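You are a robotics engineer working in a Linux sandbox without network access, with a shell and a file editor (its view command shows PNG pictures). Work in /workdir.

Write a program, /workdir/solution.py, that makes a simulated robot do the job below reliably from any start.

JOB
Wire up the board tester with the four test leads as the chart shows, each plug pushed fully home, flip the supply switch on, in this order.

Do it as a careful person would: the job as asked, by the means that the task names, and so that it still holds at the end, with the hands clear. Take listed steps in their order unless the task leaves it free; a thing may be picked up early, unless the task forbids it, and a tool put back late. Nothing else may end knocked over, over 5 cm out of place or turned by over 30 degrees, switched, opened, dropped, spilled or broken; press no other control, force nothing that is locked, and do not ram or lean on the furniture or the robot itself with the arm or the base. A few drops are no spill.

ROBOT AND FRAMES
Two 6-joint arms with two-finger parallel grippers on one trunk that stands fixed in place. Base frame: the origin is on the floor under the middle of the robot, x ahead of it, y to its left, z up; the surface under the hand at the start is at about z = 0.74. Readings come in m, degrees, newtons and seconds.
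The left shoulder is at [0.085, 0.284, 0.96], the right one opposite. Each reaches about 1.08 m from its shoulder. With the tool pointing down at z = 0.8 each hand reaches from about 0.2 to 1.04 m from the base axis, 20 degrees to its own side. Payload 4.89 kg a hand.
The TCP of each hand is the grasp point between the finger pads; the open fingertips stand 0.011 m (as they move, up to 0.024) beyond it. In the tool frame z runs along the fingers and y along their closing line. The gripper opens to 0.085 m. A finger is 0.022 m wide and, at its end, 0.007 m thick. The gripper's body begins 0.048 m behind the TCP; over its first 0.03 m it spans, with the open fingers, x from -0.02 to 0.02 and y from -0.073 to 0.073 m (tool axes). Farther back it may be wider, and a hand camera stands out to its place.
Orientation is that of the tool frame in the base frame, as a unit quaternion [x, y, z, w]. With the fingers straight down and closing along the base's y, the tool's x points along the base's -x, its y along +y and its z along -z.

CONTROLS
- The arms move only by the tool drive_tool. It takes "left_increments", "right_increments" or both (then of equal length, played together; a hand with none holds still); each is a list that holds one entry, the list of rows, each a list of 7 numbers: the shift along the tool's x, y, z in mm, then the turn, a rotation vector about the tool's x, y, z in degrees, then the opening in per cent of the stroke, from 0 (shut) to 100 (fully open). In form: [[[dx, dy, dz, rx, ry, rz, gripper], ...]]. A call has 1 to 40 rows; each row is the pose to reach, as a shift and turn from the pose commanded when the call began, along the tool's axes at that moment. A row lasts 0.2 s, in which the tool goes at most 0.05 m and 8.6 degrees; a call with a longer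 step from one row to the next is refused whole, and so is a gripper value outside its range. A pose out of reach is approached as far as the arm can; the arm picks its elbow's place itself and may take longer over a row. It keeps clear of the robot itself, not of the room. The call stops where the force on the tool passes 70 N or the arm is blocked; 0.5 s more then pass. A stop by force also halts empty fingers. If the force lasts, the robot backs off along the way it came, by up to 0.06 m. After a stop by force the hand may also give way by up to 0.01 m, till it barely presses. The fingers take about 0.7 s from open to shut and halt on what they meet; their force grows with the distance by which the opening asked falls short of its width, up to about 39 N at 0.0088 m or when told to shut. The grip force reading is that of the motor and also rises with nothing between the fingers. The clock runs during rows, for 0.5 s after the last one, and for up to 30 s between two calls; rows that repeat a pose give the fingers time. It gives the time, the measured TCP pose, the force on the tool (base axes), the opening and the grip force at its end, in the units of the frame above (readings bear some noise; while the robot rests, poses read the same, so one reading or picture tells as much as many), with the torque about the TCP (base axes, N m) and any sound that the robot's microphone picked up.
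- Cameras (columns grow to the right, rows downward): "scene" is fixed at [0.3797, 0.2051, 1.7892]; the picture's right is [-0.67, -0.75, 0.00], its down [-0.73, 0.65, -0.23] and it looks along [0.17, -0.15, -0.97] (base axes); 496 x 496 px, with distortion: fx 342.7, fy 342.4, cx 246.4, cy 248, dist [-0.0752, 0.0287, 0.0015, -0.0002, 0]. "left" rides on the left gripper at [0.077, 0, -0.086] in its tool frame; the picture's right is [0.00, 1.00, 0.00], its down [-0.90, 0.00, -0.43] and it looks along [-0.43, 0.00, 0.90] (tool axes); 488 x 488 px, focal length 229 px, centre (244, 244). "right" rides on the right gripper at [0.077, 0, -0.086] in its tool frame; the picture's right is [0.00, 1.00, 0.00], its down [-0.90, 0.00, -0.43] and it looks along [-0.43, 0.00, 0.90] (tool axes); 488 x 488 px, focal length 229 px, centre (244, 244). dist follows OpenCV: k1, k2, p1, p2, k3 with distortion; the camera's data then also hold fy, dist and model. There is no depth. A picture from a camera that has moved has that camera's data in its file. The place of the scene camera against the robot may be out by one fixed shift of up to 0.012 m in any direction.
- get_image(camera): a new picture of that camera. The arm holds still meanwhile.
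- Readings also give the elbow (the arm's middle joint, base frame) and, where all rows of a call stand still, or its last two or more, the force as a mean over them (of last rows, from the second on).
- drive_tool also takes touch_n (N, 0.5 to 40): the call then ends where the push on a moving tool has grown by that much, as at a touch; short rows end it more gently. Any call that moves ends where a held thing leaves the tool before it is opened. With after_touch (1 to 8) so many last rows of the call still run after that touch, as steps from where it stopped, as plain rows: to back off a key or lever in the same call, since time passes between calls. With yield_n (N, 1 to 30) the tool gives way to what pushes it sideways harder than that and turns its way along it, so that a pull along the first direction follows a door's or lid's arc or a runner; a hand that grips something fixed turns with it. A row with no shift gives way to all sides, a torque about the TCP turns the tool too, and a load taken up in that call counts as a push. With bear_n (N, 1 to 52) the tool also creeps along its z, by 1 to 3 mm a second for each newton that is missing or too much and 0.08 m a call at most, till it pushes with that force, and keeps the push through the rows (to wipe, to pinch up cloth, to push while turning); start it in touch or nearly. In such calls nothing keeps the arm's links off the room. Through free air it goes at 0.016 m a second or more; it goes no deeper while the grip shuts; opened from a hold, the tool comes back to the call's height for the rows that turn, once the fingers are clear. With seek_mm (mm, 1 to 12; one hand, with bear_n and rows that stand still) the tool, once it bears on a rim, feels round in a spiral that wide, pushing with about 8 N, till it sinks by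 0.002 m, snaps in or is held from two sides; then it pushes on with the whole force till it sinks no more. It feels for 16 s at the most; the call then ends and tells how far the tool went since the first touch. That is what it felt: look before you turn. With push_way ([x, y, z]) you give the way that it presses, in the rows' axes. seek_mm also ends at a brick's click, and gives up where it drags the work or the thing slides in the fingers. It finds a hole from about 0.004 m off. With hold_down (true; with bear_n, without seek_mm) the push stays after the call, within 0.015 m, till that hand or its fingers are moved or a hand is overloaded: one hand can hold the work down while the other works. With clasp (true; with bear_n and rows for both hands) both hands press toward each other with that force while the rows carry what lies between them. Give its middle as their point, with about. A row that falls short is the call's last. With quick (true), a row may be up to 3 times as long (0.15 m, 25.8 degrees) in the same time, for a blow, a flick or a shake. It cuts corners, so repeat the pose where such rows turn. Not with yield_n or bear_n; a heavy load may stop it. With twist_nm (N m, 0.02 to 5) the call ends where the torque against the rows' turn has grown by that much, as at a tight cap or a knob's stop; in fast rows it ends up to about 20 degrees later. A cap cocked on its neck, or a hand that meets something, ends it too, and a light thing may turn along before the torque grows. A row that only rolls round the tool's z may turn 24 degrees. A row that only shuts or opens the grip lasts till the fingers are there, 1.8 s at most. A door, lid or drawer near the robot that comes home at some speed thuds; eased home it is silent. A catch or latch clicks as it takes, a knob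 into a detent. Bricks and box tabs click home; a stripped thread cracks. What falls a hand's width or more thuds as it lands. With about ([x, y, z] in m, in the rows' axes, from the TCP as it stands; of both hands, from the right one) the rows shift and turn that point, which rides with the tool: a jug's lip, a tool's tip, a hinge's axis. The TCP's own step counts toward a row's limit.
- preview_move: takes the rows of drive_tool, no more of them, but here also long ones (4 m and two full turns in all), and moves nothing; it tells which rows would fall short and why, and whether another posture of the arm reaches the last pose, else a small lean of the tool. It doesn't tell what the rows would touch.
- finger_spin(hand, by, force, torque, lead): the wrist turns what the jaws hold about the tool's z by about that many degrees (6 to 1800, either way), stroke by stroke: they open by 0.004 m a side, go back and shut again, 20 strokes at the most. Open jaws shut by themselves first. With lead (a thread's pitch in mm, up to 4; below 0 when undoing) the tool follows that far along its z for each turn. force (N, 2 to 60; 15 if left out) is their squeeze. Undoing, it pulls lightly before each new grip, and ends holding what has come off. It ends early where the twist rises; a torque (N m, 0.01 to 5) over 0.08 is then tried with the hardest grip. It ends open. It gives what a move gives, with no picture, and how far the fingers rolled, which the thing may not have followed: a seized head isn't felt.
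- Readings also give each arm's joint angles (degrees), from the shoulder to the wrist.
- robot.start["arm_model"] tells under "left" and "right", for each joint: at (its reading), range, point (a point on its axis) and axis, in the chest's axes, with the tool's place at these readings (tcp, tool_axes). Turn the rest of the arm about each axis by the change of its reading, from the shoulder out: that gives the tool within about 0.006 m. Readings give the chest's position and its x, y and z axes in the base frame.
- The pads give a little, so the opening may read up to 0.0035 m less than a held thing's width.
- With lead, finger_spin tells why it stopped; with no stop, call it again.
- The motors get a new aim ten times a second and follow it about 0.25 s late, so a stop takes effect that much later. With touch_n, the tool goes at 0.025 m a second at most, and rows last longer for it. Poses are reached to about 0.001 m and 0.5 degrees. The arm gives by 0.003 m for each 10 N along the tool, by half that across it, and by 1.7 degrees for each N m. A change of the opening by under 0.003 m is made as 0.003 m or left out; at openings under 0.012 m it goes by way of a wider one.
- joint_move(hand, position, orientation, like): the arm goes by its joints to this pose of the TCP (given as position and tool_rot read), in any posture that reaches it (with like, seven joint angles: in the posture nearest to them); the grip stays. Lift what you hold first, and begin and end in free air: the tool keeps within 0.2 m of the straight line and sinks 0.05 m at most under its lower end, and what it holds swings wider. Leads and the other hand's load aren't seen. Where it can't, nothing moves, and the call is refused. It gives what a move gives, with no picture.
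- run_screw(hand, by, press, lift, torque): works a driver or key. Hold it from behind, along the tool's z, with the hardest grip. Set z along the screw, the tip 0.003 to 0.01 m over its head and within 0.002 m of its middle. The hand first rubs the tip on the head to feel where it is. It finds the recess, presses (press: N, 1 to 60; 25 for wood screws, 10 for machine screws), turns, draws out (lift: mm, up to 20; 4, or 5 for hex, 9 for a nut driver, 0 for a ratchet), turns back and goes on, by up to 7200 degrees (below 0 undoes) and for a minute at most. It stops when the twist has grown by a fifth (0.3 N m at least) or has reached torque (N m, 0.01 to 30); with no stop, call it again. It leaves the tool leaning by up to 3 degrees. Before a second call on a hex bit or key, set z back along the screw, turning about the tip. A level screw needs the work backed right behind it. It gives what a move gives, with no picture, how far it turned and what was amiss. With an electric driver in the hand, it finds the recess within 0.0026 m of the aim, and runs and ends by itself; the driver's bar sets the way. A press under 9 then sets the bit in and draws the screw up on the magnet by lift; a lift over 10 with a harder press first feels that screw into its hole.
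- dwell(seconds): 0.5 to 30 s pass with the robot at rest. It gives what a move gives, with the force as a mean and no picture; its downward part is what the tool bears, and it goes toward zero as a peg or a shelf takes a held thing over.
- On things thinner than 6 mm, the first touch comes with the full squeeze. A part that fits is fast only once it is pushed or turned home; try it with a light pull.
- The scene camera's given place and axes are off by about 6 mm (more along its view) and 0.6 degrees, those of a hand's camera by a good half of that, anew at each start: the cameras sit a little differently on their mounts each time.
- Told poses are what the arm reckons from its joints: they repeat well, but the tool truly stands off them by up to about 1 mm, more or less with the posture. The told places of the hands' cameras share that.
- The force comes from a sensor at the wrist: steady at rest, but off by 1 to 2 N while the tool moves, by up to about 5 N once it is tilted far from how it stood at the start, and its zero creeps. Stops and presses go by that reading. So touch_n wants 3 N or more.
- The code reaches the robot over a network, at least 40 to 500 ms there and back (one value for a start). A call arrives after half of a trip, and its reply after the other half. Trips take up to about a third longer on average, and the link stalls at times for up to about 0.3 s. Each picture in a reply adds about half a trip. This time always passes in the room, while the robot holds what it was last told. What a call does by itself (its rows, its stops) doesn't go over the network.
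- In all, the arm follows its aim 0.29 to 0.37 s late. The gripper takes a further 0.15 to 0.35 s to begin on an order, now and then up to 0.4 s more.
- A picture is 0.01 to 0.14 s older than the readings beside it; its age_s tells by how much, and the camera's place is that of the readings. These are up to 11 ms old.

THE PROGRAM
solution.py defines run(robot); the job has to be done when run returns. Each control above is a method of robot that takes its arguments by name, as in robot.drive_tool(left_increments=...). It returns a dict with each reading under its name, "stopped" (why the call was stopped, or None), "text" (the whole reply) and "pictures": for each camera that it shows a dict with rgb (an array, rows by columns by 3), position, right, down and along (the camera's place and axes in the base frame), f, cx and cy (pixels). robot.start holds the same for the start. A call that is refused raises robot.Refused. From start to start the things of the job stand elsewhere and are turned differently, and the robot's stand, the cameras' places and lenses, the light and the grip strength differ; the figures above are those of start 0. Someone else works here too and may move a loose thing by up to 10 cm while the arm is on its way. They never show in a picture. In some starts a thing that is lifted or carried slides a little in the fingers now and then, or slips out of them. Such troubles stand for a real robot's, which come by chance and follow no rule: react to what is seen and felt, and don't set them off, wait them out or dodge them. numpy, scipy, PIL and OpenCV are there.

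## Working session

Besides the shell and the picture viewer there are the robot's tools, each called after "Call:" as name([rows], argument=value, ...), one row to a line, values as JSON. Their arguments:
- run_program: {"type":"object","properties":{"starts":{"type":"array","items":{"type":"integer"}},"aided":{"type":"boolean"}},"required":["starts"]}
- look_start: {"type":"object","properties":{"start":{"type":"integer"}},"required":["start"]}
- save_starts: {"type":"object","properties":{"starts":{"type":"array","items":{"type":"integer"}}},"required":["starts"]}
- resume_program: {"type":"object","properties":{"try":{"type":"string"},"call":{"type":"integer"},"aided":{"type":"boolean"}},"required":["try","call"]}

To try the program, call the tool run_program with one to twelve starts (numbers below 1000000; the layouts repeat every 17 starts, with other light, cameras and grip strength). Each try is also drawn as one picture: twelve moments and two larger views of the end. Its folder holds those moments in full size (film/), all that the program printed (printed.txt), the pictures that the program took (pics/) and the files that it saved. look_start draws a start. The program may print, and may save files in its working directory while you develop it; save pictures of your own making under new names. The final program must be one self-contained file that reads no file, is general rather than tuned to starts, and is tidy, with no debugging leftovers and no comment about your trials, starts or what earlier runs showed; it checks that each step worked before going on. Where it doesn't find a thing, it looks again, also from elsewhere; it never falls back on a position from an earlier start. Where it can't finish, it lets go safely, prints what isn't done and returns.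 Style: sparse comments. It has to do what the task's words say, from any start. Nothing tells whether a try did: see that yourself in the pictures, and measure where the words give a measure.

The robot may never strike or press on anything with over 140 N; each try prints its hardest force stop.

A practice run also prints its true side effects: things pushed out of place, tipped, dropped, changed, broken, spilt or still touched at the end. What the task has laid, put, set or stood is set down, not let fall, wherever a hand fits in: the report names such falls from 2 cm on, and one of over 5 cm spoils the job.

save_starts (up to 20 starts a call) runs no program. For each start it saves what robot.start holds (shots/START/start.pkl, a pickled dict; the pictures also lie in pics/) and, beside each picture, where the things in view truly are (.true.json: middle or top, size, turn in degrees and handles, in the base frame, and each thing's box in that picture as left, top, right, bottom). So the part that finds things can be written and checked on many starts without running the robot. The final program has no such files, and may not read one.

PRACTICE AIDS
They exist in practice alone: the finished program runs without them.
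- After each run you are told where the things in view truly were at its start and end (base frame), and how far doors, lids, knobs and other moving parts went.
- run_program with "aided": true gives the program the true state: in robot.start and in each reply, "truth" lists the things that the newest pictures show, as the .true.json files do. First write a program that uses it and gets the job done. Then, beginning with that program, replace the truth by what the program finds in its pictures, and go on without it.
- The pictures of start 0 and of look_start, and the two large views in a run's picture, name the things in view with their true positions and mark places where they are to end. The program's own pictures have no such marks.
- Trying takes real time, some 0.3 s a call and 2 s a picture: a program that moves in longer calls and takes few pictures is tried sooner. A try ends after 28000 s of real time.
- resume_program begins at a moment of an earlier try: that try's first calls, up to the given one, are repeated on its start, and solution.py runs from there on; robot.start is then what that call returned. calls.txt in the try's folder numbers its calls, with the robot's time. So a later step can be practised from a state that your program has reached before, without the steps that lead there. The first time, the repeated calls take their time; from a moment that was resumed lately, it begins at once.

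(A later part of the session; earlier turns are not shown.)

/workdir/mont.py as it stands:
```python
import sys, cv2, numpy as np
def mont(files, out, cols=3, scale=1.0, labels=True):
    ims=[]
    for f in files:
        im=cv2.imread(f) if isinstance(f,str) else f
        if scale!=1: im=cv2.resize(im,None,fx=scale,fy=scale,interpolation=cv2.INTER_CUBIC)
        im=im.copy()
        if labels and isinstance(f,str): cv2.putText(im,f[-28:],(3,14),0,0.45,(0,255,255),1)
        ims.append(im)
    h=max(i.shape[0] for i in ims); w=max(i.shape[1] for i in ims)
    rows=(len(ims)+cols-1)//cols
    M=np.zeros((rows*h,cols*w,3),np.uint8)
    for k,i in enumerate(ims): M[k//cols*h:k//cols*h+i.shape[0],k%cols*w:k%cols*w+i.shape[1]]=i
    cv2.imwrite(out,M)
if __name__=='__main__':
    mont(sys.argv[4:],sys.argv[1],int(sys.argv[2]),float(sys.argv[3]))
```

View /workdir/v/a.png

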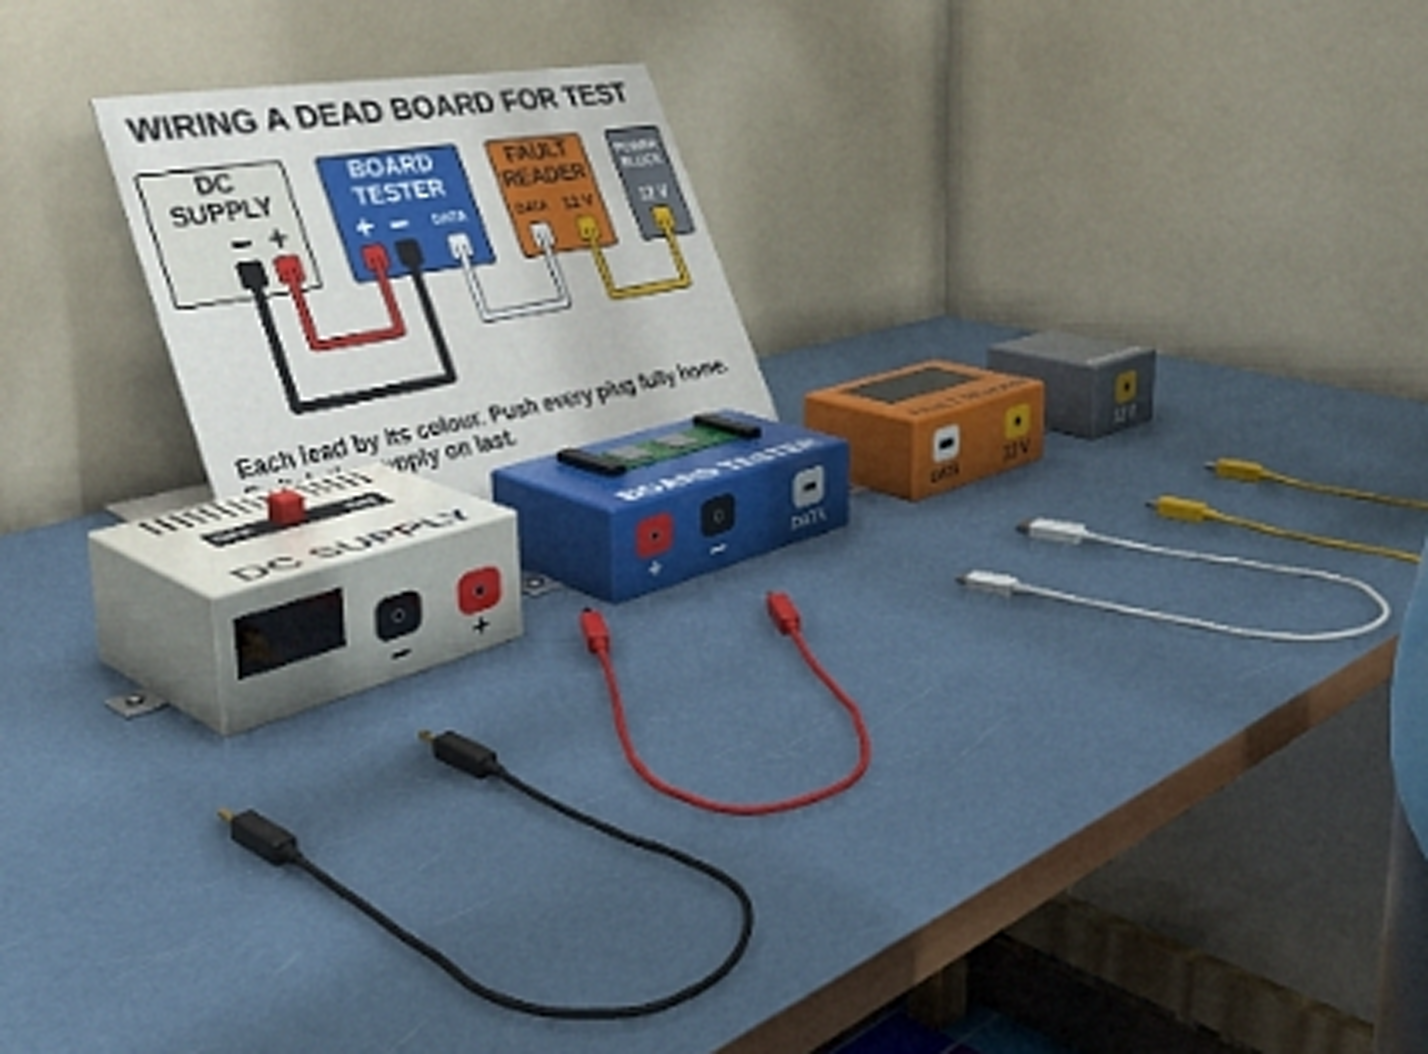

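```bash
cd /workdir; cat > lib0.py <<'E'
import numpy as np, cv2, pickle
from scipy.spatial.transform import Rotation as Rot
DOWN = np.diag([-1.0, 1.0, -1.0])
def pose_R(yaw=0.0, pitch=0.0):
    return Rot.from_euler('z', yaw, degrees=True).as_matrix() @ Rot.from_euler('y', -pitch, degrees=True).as_matrix() @ DOWN
class Bot:
    def __init__(s, robot):
        s.r = robot; s.last = robot.start; s.grip = {'left': 100.0, 'right': 100.0}; s.n=0
    def pose(s, h):
        return np.array(s.last[h+'_position']), Rot.from_quat(s.last[h+'_tool_rot']).as_matrix()
    def rows(s, h, p, R, g, step=0.04, turn=7.5, hold=0):
        p0, R0 = s.pose(h)
        d = R0.T @ (np.array(p)-p0); rv = Rot.from_matrix(R0.T @ R).as_rotvec(degrees=True)
        n = max(1, int(np.ceil(max(np.linalg.norm(d)/step, np.linalg.norm(rv)/turn))))
        rows = [[*(d*1000*k/n), *(rv*k/n), g] for k in range(1, n+1)]
        return [[float(x) for x in r] for r in rows + rows[-1:]*hold]
    def move(s, h, p=None, R=None, g=None, step=0.04, turn=7.5, hold=0, **kw):
        p0, R0 = s.pose(h)
        if g is not None: s.grip[h] = g
        rows = s.rows(h, p0 if p is None else p, R0 if R is None else R, s.grip[h], step, turn, hold)
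        s.last = s.r.drive_tool(**{h+'_increments': [rows]}, **kw)
        return s.last
    def look(s, c, name=None):
        r = s.r.get_image(camera=c)
        pic = r['pictures'][c]
        if name: pickle.dump(pic, open(name+'.pkl', 'wb'))
        return pic
E
cat lib0.py > solution.py; cat >> solution.py <<'E'
def run(robot):
    b = Bot(robot)
    T = robot.start['truth']
    print(type(T), len(T))
    sw = np.array([0.786,0.297,0.817])
    r = b.move('right', [0.45,-0.40,1.05])
    print(r.keys()); print(r['text']); print(r['pictures'].keys())
    for i,y in enumerate([0.27, 0.10]):
        r = b.move('left', [0.60, y, 0.95], pose_R(0,0)); 
        r = b.move('left', [0.66, y, 0.90], pose_R(0,45)); print(r['text'])
        r = b.move('left', [0.70, y, 0.875], pose_R(0,45)); 
        p=b.look('left'); print(r['left_position'], p['position'])
        r = b.move('left', [0.69, y, 0.80], pose_R(0,0)); 
        p=b.look('left'); print(r['left_position'], p['position'])
    b.move('left', [0.55, 0.4, 1.0], pose_R(0,0))
    for i,y in enumerate([-0.08, -0.2]):
        r = b.move('right', [0.60, y, 0.95], pose_R(0,0)); 
        r = b.move('right', [0.66, y, 0.90], pose_R(0,45)); 
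        r = b.move('right', [0.72, y, 0.875], pose_R(0,45)); 
        p=b.look('right'); print(r['right_position'], p['position'])
        r = b.move('right', [0.69, y, 0.80], pose_R(0,0)); 
        p=b.look('right'); print(r['right_position'], p['position'])
    for c in [(0.605,-0.078),(0.65,0.011),(0.681,0.091),(0.513,-0.186)]:
        r = b.move('right', [c[0]+0.03, c[1], 0.785], pose_R(0,0)); 
        p=b.look('right')
    print(r['truth'])
E
```

```text
(no output)
```

Call:
run_program(starts=[0], aided=true)

```text
start 0: the program ran to its end; ended at 49 s after 34 calls; force stops 0; side effects: none; picture: runs/002_start0/film.png
truly, at the start (base frame, m): black test lead middle [0.48, 0.367, 0.742]; black test plug middle [0.616, 0.357, 0.745], turned -116.0 degrees; black test plug middle [0.573, 0.267, 0.745], turned -116.0 degrees; red test lead middle [0.549, 0.055, 0.743]; red test plug middle [0.621, 0.171, 0.745], turned -54.0 degrees; red test plug middle [0.681, 0.091, 0.745], turned -53.0 degrees; white test lead middle [0.516, 0.02, 0.743]; white test plug middle [0.65, 0.011, 0.745], turned -113.0 degrees; white test plug middle [0.605, -0.078, 0.744], turned -116.0 degrees; yellow test lead middle [0.385, -0.225, 0.737]; yellow test plug middle [0.513, -0.186, 0.745], turned -95.0 degrees; yellow test plug middle [0.503, -0.286, 0.745], turned -95.0 degrees; supply switch middle [0.786, 0.297, 0.817], slid to 0.0 (shut 0.0, open 0.014)
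truly, at the end (base frame, m): black test lead middle [0.48, 0.367, 0.742]; black test plug middle [0.616, 0.357, 0.745], turned -116.0 degrees; black test plug middle [0.573, 0.267, 0.745], turned -116.0 degrees; red test lead middle [0.549, 0.055, 0.743]; red test plug middle [0.621, 0.171, 0.745], turned -54.0 degrees; red test plug middle [0.681, 0.091, 0.745], turned -53.0 degrees; white test lead middle [0.516, 0.02, 0.743]; white test plug middle [0.65, 0.011, 0.745], turned -113.0 degrees; white test plug middle [0.605, -0.078, 0.744], turned -116.0 degrees; yellow test lead middle [0.385, -0.225, 0.737]; yellow test plug middle [0.513, -0.186, 0.745], turned -95.0 degrees; yellow test plug middle [0.503, -0.286, 0.745], turned -95.0 degrees; supply switch middle [0.786, 0.297, 0.817], slid to 0.0 (shut 0.0, open 0.014); reject tray middle [0.656, 0.65, 0.751], turned -90.0 degrees; wiring chart middle [0.951, -0.01, 0.873], turned -82.0 degrees
truly, parts that move: supply switch slides from 0 (shut) to 14 (open) mm: 0 at the start, 0 to 0 on the way, 0 at the end
8805]
[0.69, 0.1004, 0.8002] [0.6134 0.1008 0.8862]
[0.7206, -0.0802, 0.8746] [ 0.6055 -0.0795  0.8813]
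[0.6902, -0.0807, 0.8001] [ 0.6132 -0.0806  0.8864]
[0.7204, -0.1999, 0.8744] [ 0.6056 -0.1995  0.8818]
[0.69, -0.2003, 0.8] [ 0.6131 -0.1997  0.8862]
[{'name': 'black test lead', 'centre': [0.48, 0.367, 0.742], 'corners': [[0.591, 0.368, 0.745], [0.434, 0.425, 0.742], [0.409, 0.357, 0.742], [0.548, 0.278, 0.745]], 'top_z': 0.745}, {'name': 'black test plug', 'centre': [0.616, 0.357, 0.745], 'size': [0.011, 0.011, 0.058], 'yaw': -116.0, 'tilt': 90, 'foot_top_z': [0.74, 0.751]}, {'name': 'black test plug', 'centre': [0.573, 0.267, 0.745], 'size': [0.011, 0.011, 0.058], 'yaw': -116.0, 'tilt': 90, 'foot_top_z': [0.74, 0.751]}, {'name': 'red test lead', 'centre': [0.549, 0.055, 0.743], 'corners': [[0.66, 0.075, 0.745], [0.599, 0.155, 0.745], [0.475, 0.037, 0.744], [0.521, -0.012, 0.742]], 'top_z': 0.745}, {'name': 'red test plug', 'centre': [0.621, 0.171, 0.745], 'size': [0.011, 0.011, 0.058], 'yaw': -54.0, 'tilt': 90, 'foot_top_z': [0.74, 0.751]}, {'name': 'red test plug', 'centre': [0.681, 0.091, 0.745], 'size': [0.011, 0.011, 0.058], 'yaw': -53.0, 'tilt': 90, 'foot_top_z': [0.74, 0.751]}, {'name': 'white test lead', 'centre': [0.516, 0.02, 0.743], 'corners': [[0.632, 0.019, 0.745], [0.474, 0.081, 0.742], [0.442, 0.01, 0.742], [0.585, -0.069, 0.744]], 'top_z': 0.745}, {'name': 'white test plug', 'centre': [0.65, 0.011, 0.745], 'size': [0.013, 0.008, 0.042], 'yaw': -113.0, 'tilt': 88, 'foot_top_z': [0.74, 0.749]}, {'name': 'white test plug', 'centre': [0.605, -0.078, 0.744], 'size': [0.016, 0.009, 0.049], 'yaw': -116.0, 'tilt': 90, 'foot_top_z': [0.74, 0.749]}, {'name': 'yellow test lead', 'centre': [0.385, -0.225, 0.737], 'corners': [[0.491, -0.184, 0.745], [0.32, -0.184, 0.727], [0.313, -0.248, 0.726], [0.482, -0.284, 0.745]], 'top_z': 0.745}, {'name': 'yellow test plug',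 'centre': [0.513, -0.186, 0.745], 'size': [0.011, 0.011, 0.048], 'yaw': -95.0, 'tilt': 90, 'foot_top_z': [0.74, 0.751]}, {'name': 'yellow test plug', 'centre': [0.503, -0.286, 0.745], 'size': [0.011, 0.011, 0.048], 'yaw': -95.0, 'tilt': 90, 'foot_top_z': [0.74, 0.751]}, {'name': 'supply switch', 'centre': [0.786, 0.297, 0.817], 'handles': [[0.786, 0.297, 0.819]], 'moves': 'slides', 'axis': [0.0, -1.0, 0.0], 'now': 0.0, 'shut_open': [0.0, 0.014]}, {'name': 'wiring chart', 'centre': [0.951, -0.01, 0.873], 'size': [0.42, 0.193, 0.265], 'yaw': -82.0, 'tilt': 0, 'foot_top_z': [0.74, 1.005]}]
```

```bash
cd /workdir; ls runs/002_start0 runs/002_start0/pics | head -90; head -c 3000 runs/002_start0/printed.txt; head -20 runs/002_start0/calls.txt
```

```text
runs/002_start0:
calls.txt
film
film.png
pics
printed.txt
solution.py

runs/002_start0/pics:
000_left.json
000_left.png
000_right.json
000_right.png
000_scene.json
000_scene.png
006_left.json
006_left.png
008_left.json
008_left.png
013_left.json
013_left.png
016_left.json
016_left.png
022_right.json
022_right.png
025_right.json
025_right.png
030_right.json
030_right.png
032_right.json
032_right.png
034_right.json
034_right.png
037_right.json
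037_right.png
039_right.json
039_right.png
041_right.json
041_right.png
<class 'list'> 13
dict_keys(['stopped', 'text', 'time_s', 'left_position', 'left_tool_rot', 'left_ft_force', 'left_torque', 'left_grip_width', 'left_finger_force', 'left_joint angles', 'left_elbow', 'right_position', 'right_tool_rot', 'right_ft_force', 'right_torque', 'right_grip_width', 'right_finger_force', 'right_joint angles', 'right_elbow', "right joints allow a turn about the tool's z of", 'chest position', 'chest axes', 'truth', 'pictures'])
time_s: 2.4
left_position: [0.5659, 0.3749, 1.1462]
left_tool_rot: [0.0, 1.0, 0.0, 0.0]
left_ft_force: [-0.2, -0.1, 0.0]
left_torque: [0.01, -0.03, -0.01]
left_grip_width: 0.0852
left_finger_force: 0.1
left_joint angles: [-10.2, -0.3, 0.0, 89.8, 89.5, 90.0, -10.3]
left_elbow: [0.059, 0.4128, 1.3851]
right_position: [0.4497, -0.3998, 1.0498]
right_tool_rot: [0.0, 1.0, 0.002, 0.0]
right_ft_force: [0.2, 0.4, 0.5]
right_torque: [-0.08, 0.03, -0.01]
right_grip_width: 0.0852
right_finger_force: 0.1
right_joint angles: [-17.2, -16.2, 0.0, 117.3, 101.2, 89.8, -17.2]
right_elbow: [-0.0509, -0.378, 1.3681]
right joints allow a turn about the tool's z of: [190.0, -150.0]
chest position: [-0.0, -0.0, 0.9602]
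chest axes: [[1.0, -0.0001, 0.0001], [0.0001, 1.0, 0.0], [-0.0001, 0.0, 1.0]]
dict_keys([])
time_s: 6.8
left_position: [0.6602, 0.2701, 0.9005]
left_tool_rot: [-0.001, 0.924, -0.003, 0.383]
left_ft_force: [0.5, -0.3, 1.2]
left_torque: [0.01, 0.17, 0.07]
left_grip_width: 0.0852
left_finger_force: 0.0
left_joint angles: [2.0, 24.7, 0.0, 127.0, 196.7, 91.1, 1.6]
left_elbow: [0.2369, 0.407, 1.3461]
right_position: [0.4499, -0.3996, 1.0499]
right_tool_rot: [0.0, 1.0, 0.0, 0.0]
right_ft_force: [0.4, 0.5, 0.4]
right_torque: [-0.08, 0.05, 0.0]
right_grip_width: 0.0852
right_finger_force: 0.1
right_joint angles: [-17.1, -16.1, 0.0, 117.3, 101.2, 90.0, -17.1]
right_elbow: [-0.0511, -0.379, 1.3679]
left joints allow a turn about the tool's z of: [170.0, -170.0]
chest position: [0.0001, -0.0, 0.9602]
chest axes: [[1.0, 0.0, 0.0], [0.0, 1.0, 0.0], [0.0, 0.0, 1.0]]
[0.7003, 0.27, 0.8746] [0.5851 0.2706 0.8804]
[0.6898, 0.2699, 0.8002] [0.6134 0.2706 0.886 ]
time_s: 15.7
left_position: [0.6602, 0.1001, 0.9]
left_tool_rot: [0.0, 0.925, -0.001, 0.381]
left_ft_force: [0.8, -0.3, 0.8]
left_torque: [0.0, 0.17, 0.04]
left_grip_width: 0.0852
left_finger_force: 0.0
left_joint angles: [22.1, 31.0, 0.0, 113.8, 187.4, 105.3, 16.1]
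left_elbow: [0.26, 0.331, 1.3239]
right_position: [0.4499, -0.3995, 1.0499]
right_tool_rot: [0.0, 1.0, 0.0, 0.0]
right_ft_force: [0.4, 0.2, 0.5]
right_torque: [-0.02, 0.06, -0.01]
right_grip_width: 0.0852
right_finger_force: 0.1
right_joint angles: [-17.1, -16.1, 0.0, 117.3, 101.2, 90.0, -17.0]
right_elbow: [-0.0511, -0.379, 1.3679]
left joints allow a turn about the tool's z of: [190.0, -160.0]
chest position: [0.0001, -0.0, 0.9602]
chest axes: [[1.0, 0.0, 0.0], [0.0, 1.0, 0.0], [0.0, 0.0, 1.0]]
[0.6998, 0.1, 0.8753] [0.5843 0.1007 0.8805]
[0.69, 0.1004, 0.8002] [0.6134 0.1008 0.8862]
[0.7206, -0.0802, 0.8741 2.4 s drive_tool
2 4.5 s drive_tool
3 6.8 s drive_tool
4 8.2 s drive_tool
5 8.4 s get_image
6 11.0 s drive_tool
7 11.2 s get_image
8 13.6 s drive_tool
9 15.7 s drive_tool
10 17.0 s drive_tool
11 17.2 s get_image
12 19.6 s drive_tool
13 19.8 s get_image
14 22.8 s drive_tool
15 25.7 s drive_tool
16 28.0 s drive_tool
17 29.2 s drive_tool
18 29.5 s get_image
19 32.0 s drive_tool
20 32.2 s get_image
```

```bash
cd /workdir; P=runs/002_start0/pics; python3 mont.py v/a.png 2 1.5 $P/006_left.png $P/013_left.png $P/022_right.png $P/030_right.png;  python3 mont.py v/b.png 3 1 $P/008_left.png $P/016_left.png $P/025_right.png $P/032_right.png $P/034_right.png $P/037_right.png $P/039_right.png $P/041_right.png
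```

```text
(no output)
```

View /workdir/v/a.png

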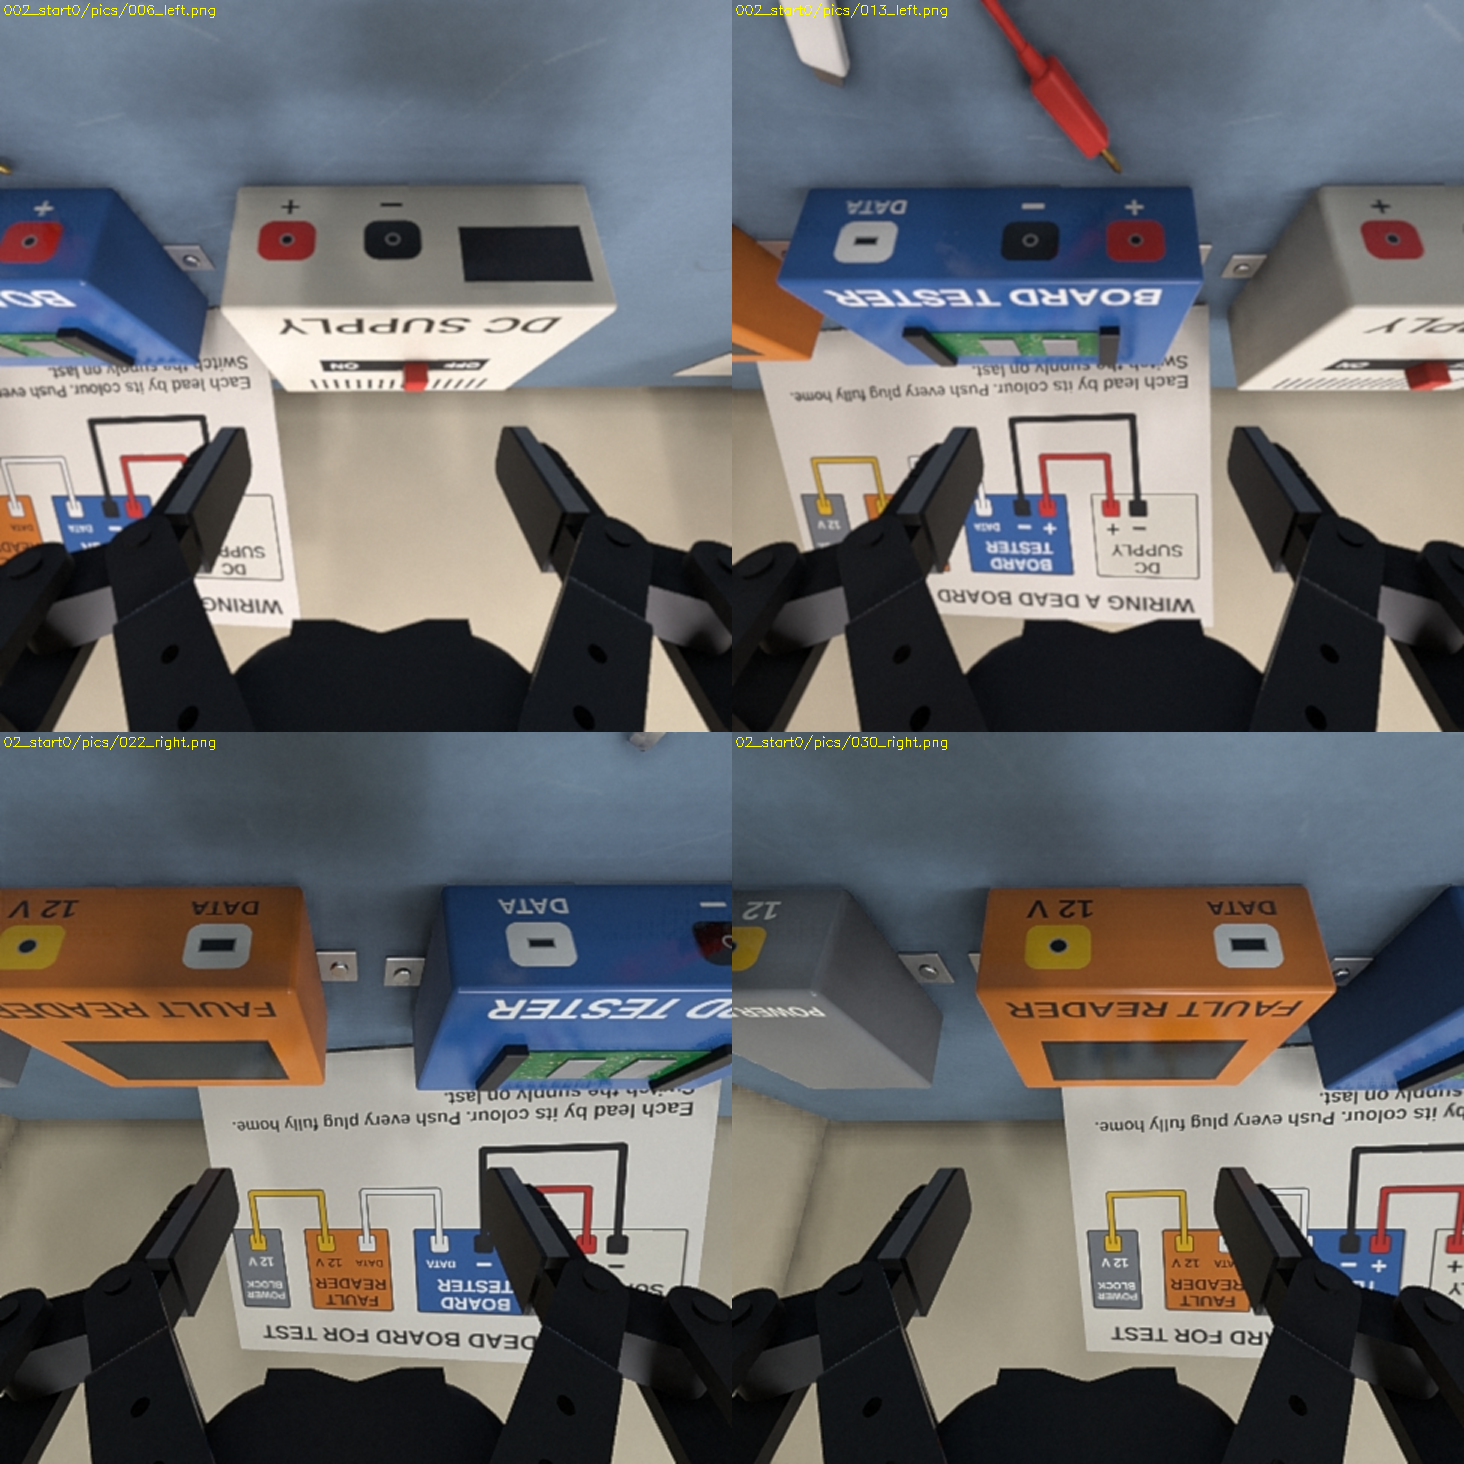

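View /workdir/v/b.png

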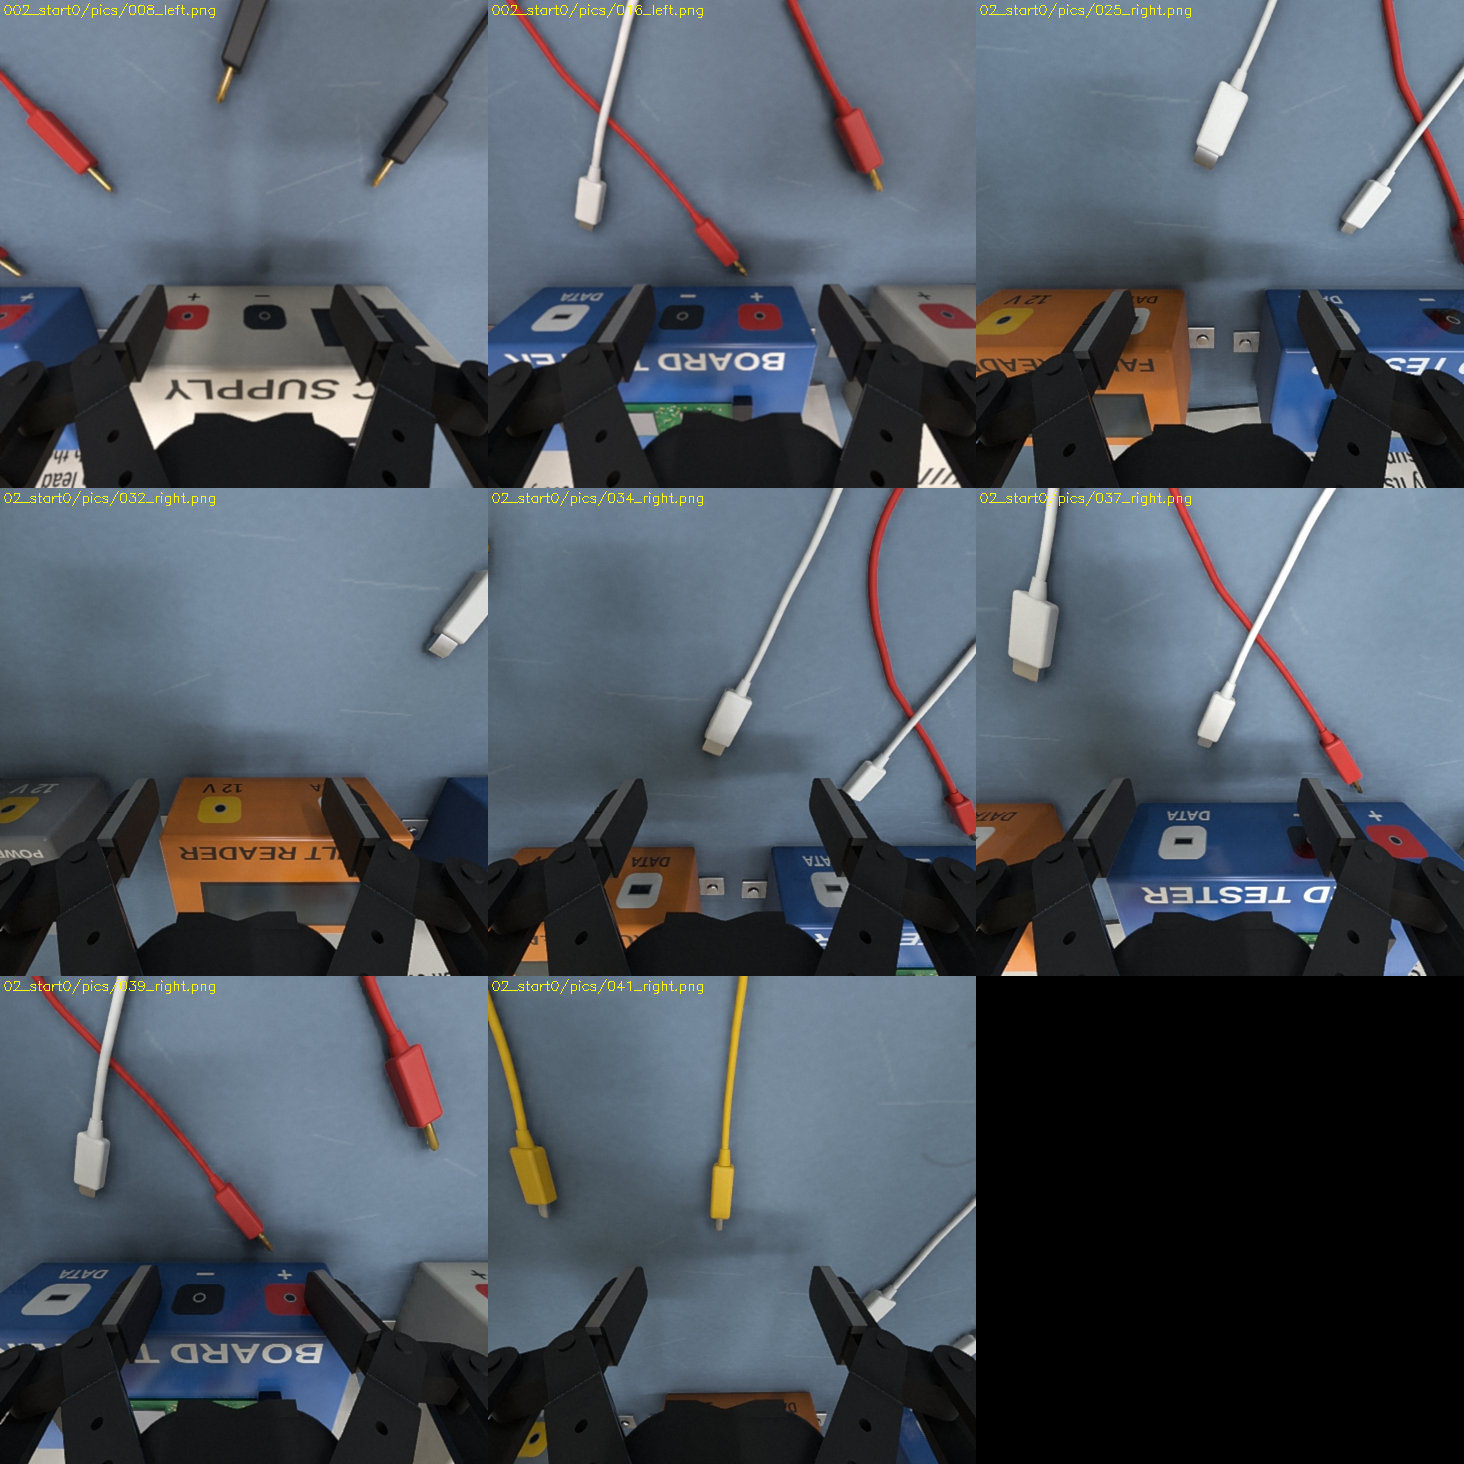

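```bash
cd /workdir; cat > tl.py <<'E'
import json, cv2, numpy as np, pickle, glob
def load(f):
    f=f[:-4] if f.endswith('.png') else f
    d=json.load(open(f+'.json')); 
    for k in ('position','right','down','along'): d[k]=np.array(d[k],float)
    d['rgb']=cv2.imread(f+'.png')[:,:,::-1].copy(); return d
def proj(p,X):
    d=np.asarray(X)-p['position']; z=d@p['along']
    return np.stack([p['cx']+p['f']*(d@p['right'])/z, p['cy']+p['f']*(d@p['down'])/z],-1)
def ray(p,u,v):
    d=p['along']+p['right']*(u-p['cx'])/p['f']+p['down']*(v-p['cy'])/p['f']; return d/np.linalg.norm(d)
def tri(obs):
    A=np.zeros((3,3)); b=np.zeros(3)
    for p,u,v in obs:
        d=ray(p,u,v); M=np.eye(3)-np.outer(d,d); A+=M; b+=M@p['position']
    X=np.linalg.solve(A,b); return X,[np.round(proj(p,X)-[u,v],2) for p,u,v in obs]
def rect(p,o,a,b,w,h,res):
    gx,gy=np.meshgrid((np.arange(w)-(w-1)/2)*res,(np.arange(h)-(h-1)/2)*res)
    X=np.asarray(o)+gx[...,None]*np.asarray(a)+gy[...,None]*np.asarray(b)
    uv=proj(p,X).astype(np.float32)
    return cv2.remap(p['rgb'],uv[...,0],uv[...,1],cv2.INTER_CUBIC)
def save(f,im): cv2.imwrite(f,im[:,:,::-1])
E
python3 - <<'E'
from tl import *
P='runs/002_start0/pics/'
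a,b,c,d=[load(P+n) for n in ['006_left','008_left','013_left','016_left']]
print('sup red',tri([(a,287/1.5,239/1.5),(b,187,316),(c,(1392-732)/1.5,239/1.5),(d,947-488,315)]))
print('tes red',tri([(a,29/1.5,241/1.5),(c,(1135-732)/1.5,240/1.5),(d,759-488,316)]))
e,f,g,h=[load(P+n) for n in ['022_right','030_right','032_right','034_right']]
print('rd yel',tri([(e,26/1.5,(946-732)/1.5),(f,(1058-732)/1.5,(945-732)/1.5),(g,220,808-488)]))
print('rd dat',tri([(e,217/1.5,(945-732)/1.5),(f,(1248-732)/1.5,(944-732)/1.5),(h,640-488,889-488)]))
from mont import mont
ims=[rect(p,[0.731,y,0.775],[0,-1,0],[0,0,-1],1400,330,0.00015)[:,:,::-1] for p,y in [(a,0.28),(c,0.09),(e,-0.08),(f,-0.2)]]
mont(ims,'v/a.png',1)
E
```

```text
sup red (array([0.71398526, 0.23519479, 0.77534501]), [array([0.51, 1.45]), array([ 0.2 , -2.15]), array([-0.39,  2.09]), array([-1.47, -1.63])])
tes red (array([0.71415195, 0.117933  , 0.77529954]), [array([0.66, 0.58]), array([0.02, 1.44]), array([-0.47, -2.22])])
rd yel (array([ 0.71420158, -0.2148098 ,  0.77957798]), [array([0.53, 0.88]), array([0.69, 1.45]), array([-0.6, -2.2])])
rd dat (array([ 0.71496364, -0.13900066,  0.77856208]), [array([0.85, 0.67]), array([0.52, 1.28]), array([-0.94, -1.93])])
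```

View /workdir/v/a.png

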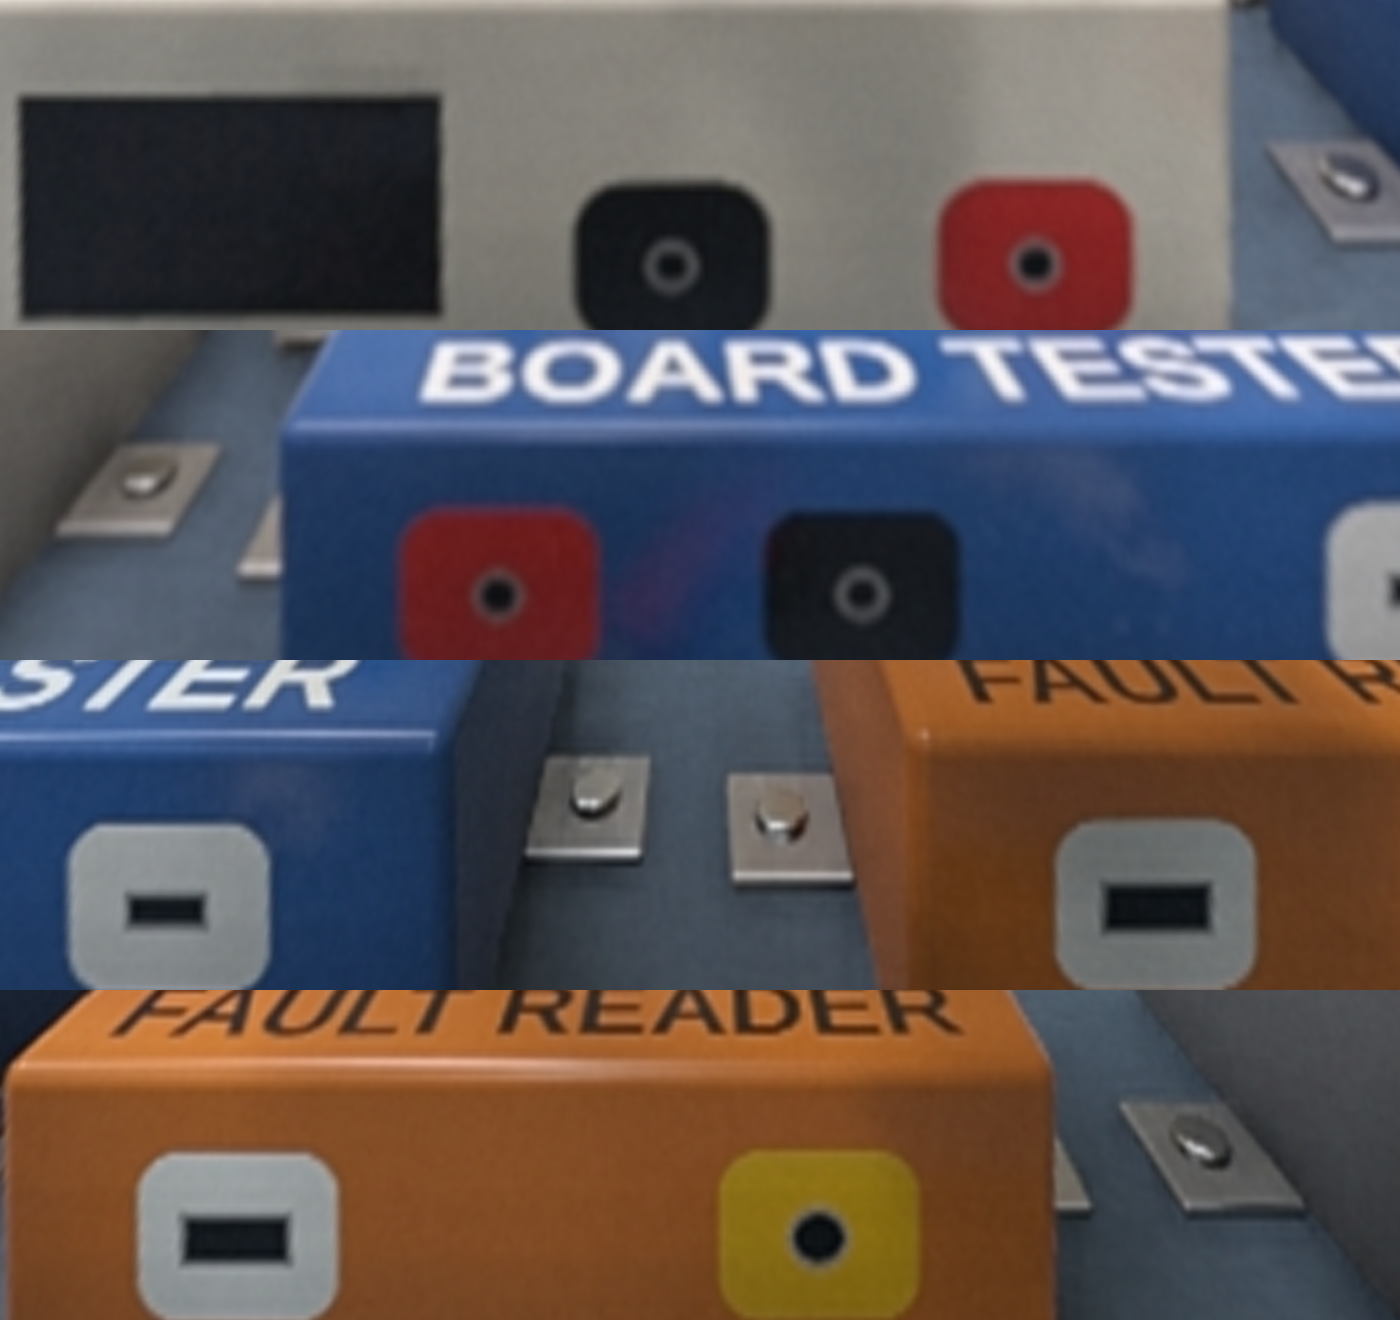

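```bash
cd /workdir; python3 - <<'E'
from tl import *
from mont import mont
P='runs/002_start0/pics/'
ims=[]
for n,c,yaw in [('008_left',(0.616,0.357),-116),('016_left',(0.621,0.171),-54),('008_left',(0.621,0.171),-54),('025_right',(0.605,-0.078),-116),('034_right',(0.605,-0.078),-116),('037_right',(0.65,0.011),-113),('041_right',(0.513,-0.186),-95),('041_right',(0.503,-0.286),-95)]:
    p=load(P+n); a=np.radians(yaw+90); ax=np.array([np.cos(a),np.sin(a),0]); b=np.array([np.sin(a),-np.cos(a),0])
    im=rect(p,[*c,0.7455],ax,b,700,260,0.000125).copy()
    for k in range(-40,41,5): cv2.line(im,(350+k*8,0),(350+k*8,16 if k%10 else 30),(255,255,0),1)
    ims.append(im[:,:,::-1])
mont(ims,'v/a.png',2)
E
```

```text
(no output)
```

View /workdir/v/a.png

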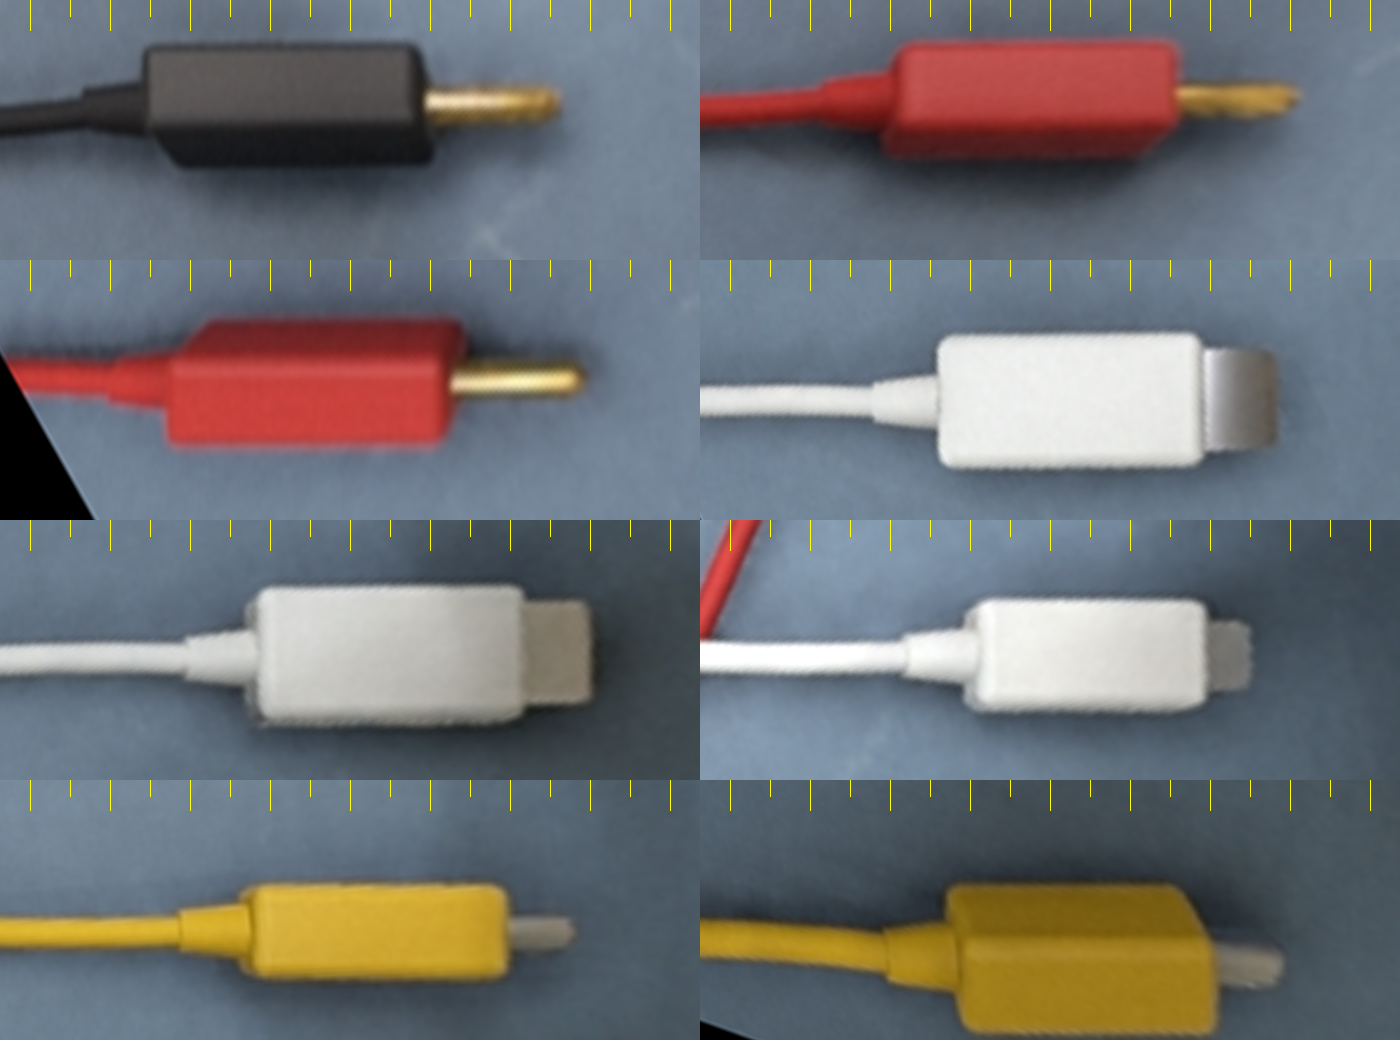

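```bash
cd /workdir; cat > ba0.py <<'E'
from tl import *
from scipy.optimize import least_squares
from scipy.spatial.transform import Rotation as Rot
def symc(p,X):
    X=np.array(X,float)
    for it in range(3):
        im=rect(p,X,[0,-1,0],[0,0,-1],201,201,0.00025).astype(np.float32)
        t=im[100-48:100+49,100-56:100+57][::-1,::-1].copy()
        r=cv2.matchTemplate(im,t,cv2.TM_CCOEFF_NORMED); _,m,_,(u,v)=cv2.minMaxLoc(r)
        u=min(max(u,1),r.shape[1]-2); v=min(max(v,1),r.shape[0]-2)
        du=.5*(r[v,u-1]-r[v,u+1])/(r[v,u-1]-2*r[v,u]+r[v,u+1]); dv=.5*(r[v-1,u]-r[v+1,u])/(r[v-1,u]-2*r[v,u]+r[v+1,u])
        X=X+np.array([0,-(u+du+56-100),-(v+dv+48-100)])*0.00025/2
    return proj(p,X),m
def corr(p,c):
    A=np.stack([p['right'],p['down'],p['along']],1); q=dict(p)
    q['position']=p['position']+A@c[:3]/1000; B=A@Rot.from_rotvec(c[3:],degrees=True).as_matrix()
    q['right'],q['down'],q['along']=B.T; return q
if __name__=='__main__':
  P='runs/002_start0/pics/'
  S={'sb':0.2835,'sr':0.235,'tr':0.118,'tb':0.070,'tw':-0.005,'rw':-0.139,'ry':-0.215,'py':-0.325}
  V={'006_left':['sb','sr','tr'],'008_left':['sb','sr'],'013_left':['sr','tr','tb','tw'],'016_left':['sr','tr','tb','tw'],'022_right':['tw','rw','ry'],'030_right':['rw','ry'],'032_right':['ry'],'034_right':['rw'],'037_right':['tw','tr'],'039_right':['tw','tb'],'025_right':['ry']}
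  obs=[]
  for n,l in V.items():
    p=load(P+n)
    for k in l:
        uv,m=symc(p,[0.7145,S[k],0.777]); print(n,k,uv.round(1),round(m,2))
        if m>0.85: obs.append((p,n[4:],k,uv))
  K=[k for k in S if any(o[2]==k for o in obs)]
  def f(x):
    c={'left':x[:6],'right':x[6:12]}; X={k:x[12+3*i:15+3*i]/1000 for i,k in enumerate(K)}
    return np.concatenate([(proj(corr(p,c[h]),X[k])-uv)/0.4 for p,h,k,uv in obs]+[x[:12]/np.array([2,2,2,.25,.25,.25]*2)])
  r=least_squares(f,np.concatenate([np.zeros(12)]+[[715,S[k]*1000,777] for k in K]))
  print(r.x[:12].round(2)); print(dict(zip(K,r.x[12:].reshape(-1,3).round(1).tolist()))); print((r.fun[:-12]*0.4).round(1))
  from mont import mont
  X=dict(zip(K,r.x[12:].reshape(-1,3)/1000)); c={'left':r.x[:6],'right':r.x[6:12]}; ims=[]
  for n,k in [('006_left','sb'),('006_left','sr'),('013_left','tr'),('013_left','tb'),('013_left','tw'),('030_right','rw'),('030_right','ry'),('037_right','tw'),('034_right','rw')]:
    im=rect(corr(load(P+n),c[n[4:]]),X[k],[0,-1,0],[0,0,-1],401,401,0.0001).copy()
    for j in range(0,401,10):
        cv2.line(im,(j,0),(j,8 if j%50 else 20),(255,255,0),1); cv2.line(im,(0,j),(8 if j%50 else 20,j),(255,255,0),1)
    ims.append(im[:,:,::-1])
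  mont(ims,'v/a.png',3)
E
python3 ba0.py
```

```text
006_left sb [261.3 159.1] 0.98
006_left sr [191.  159.5] 0.93
006_left tr [ 19.9 160.6] 0.64
008_left sb [264.  315.7] 0.98
008_left sr [186.9 315.9] 0.58
013_left sr [439.5 158.9] 0.94
013_left tr [268.5 159.8] 0.95
013_left tb [198.5 159.8] 0.96
013_left tw [ 89.1 160.5] 0.92
016_left sr [459.  314.8] 0.24
016_left tr [271.  315.5] 0.95
016_left tb [193.8 315.8] 0.92
016_left tw [ 73.4 316.5] 0.92
022_right tw [360.3 140.6] 0.92
022_right rw [144.6 141.7] 0.97
022_right ry [ 19.8 142.2] 0.26
030_right rw [343.7 141.5] 0.94
030_right ry [217.2 142.3] 0.86
032_right ry [219.8 320.1] 0.84
034_right rw [151.8 401. ] 0.95
037_right tw [207.2 352.9] 0.94
037_right tr [418.9 351.8] 0.71
039_right tw [ 57.8 321.5] 0.92
039_right tb [198.9 321.2] 0.92
025_right ry [ 28.3 319.5] 0.44
[-2.31  0.62  2.41 -0.12 -0.08  0.22  2.34 -2.6   2.59 -0.01  0.14  0.14]
{'sb': [717.1, 280.4, 773.8], 'sr': [716.1, 232.4, 774.6], 'tr': [717.4, 115.7, 773.6], 'tb': [717.6, 67.2, 773.2], 'tw': [716.6, -7.5, 774.5], 'rw': [716.4, -136.6, 774.7], 'ry': [2758.3, -501.5, -1164.0]}
[ 0.1  0.  -0.  -0.1 -0.1 -0.   0.   0.1  0.   0.  -0.1  0.   0.1  0.2
 -0.  -0.   0.1 -0.1 -0.1 -0.1 -0.   0.1  0.1 -0.  -0.  -0.1 -0.   0.
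 -0.1  0.1  0.   0.   0.1 -0.1 -0.   0.1]
```

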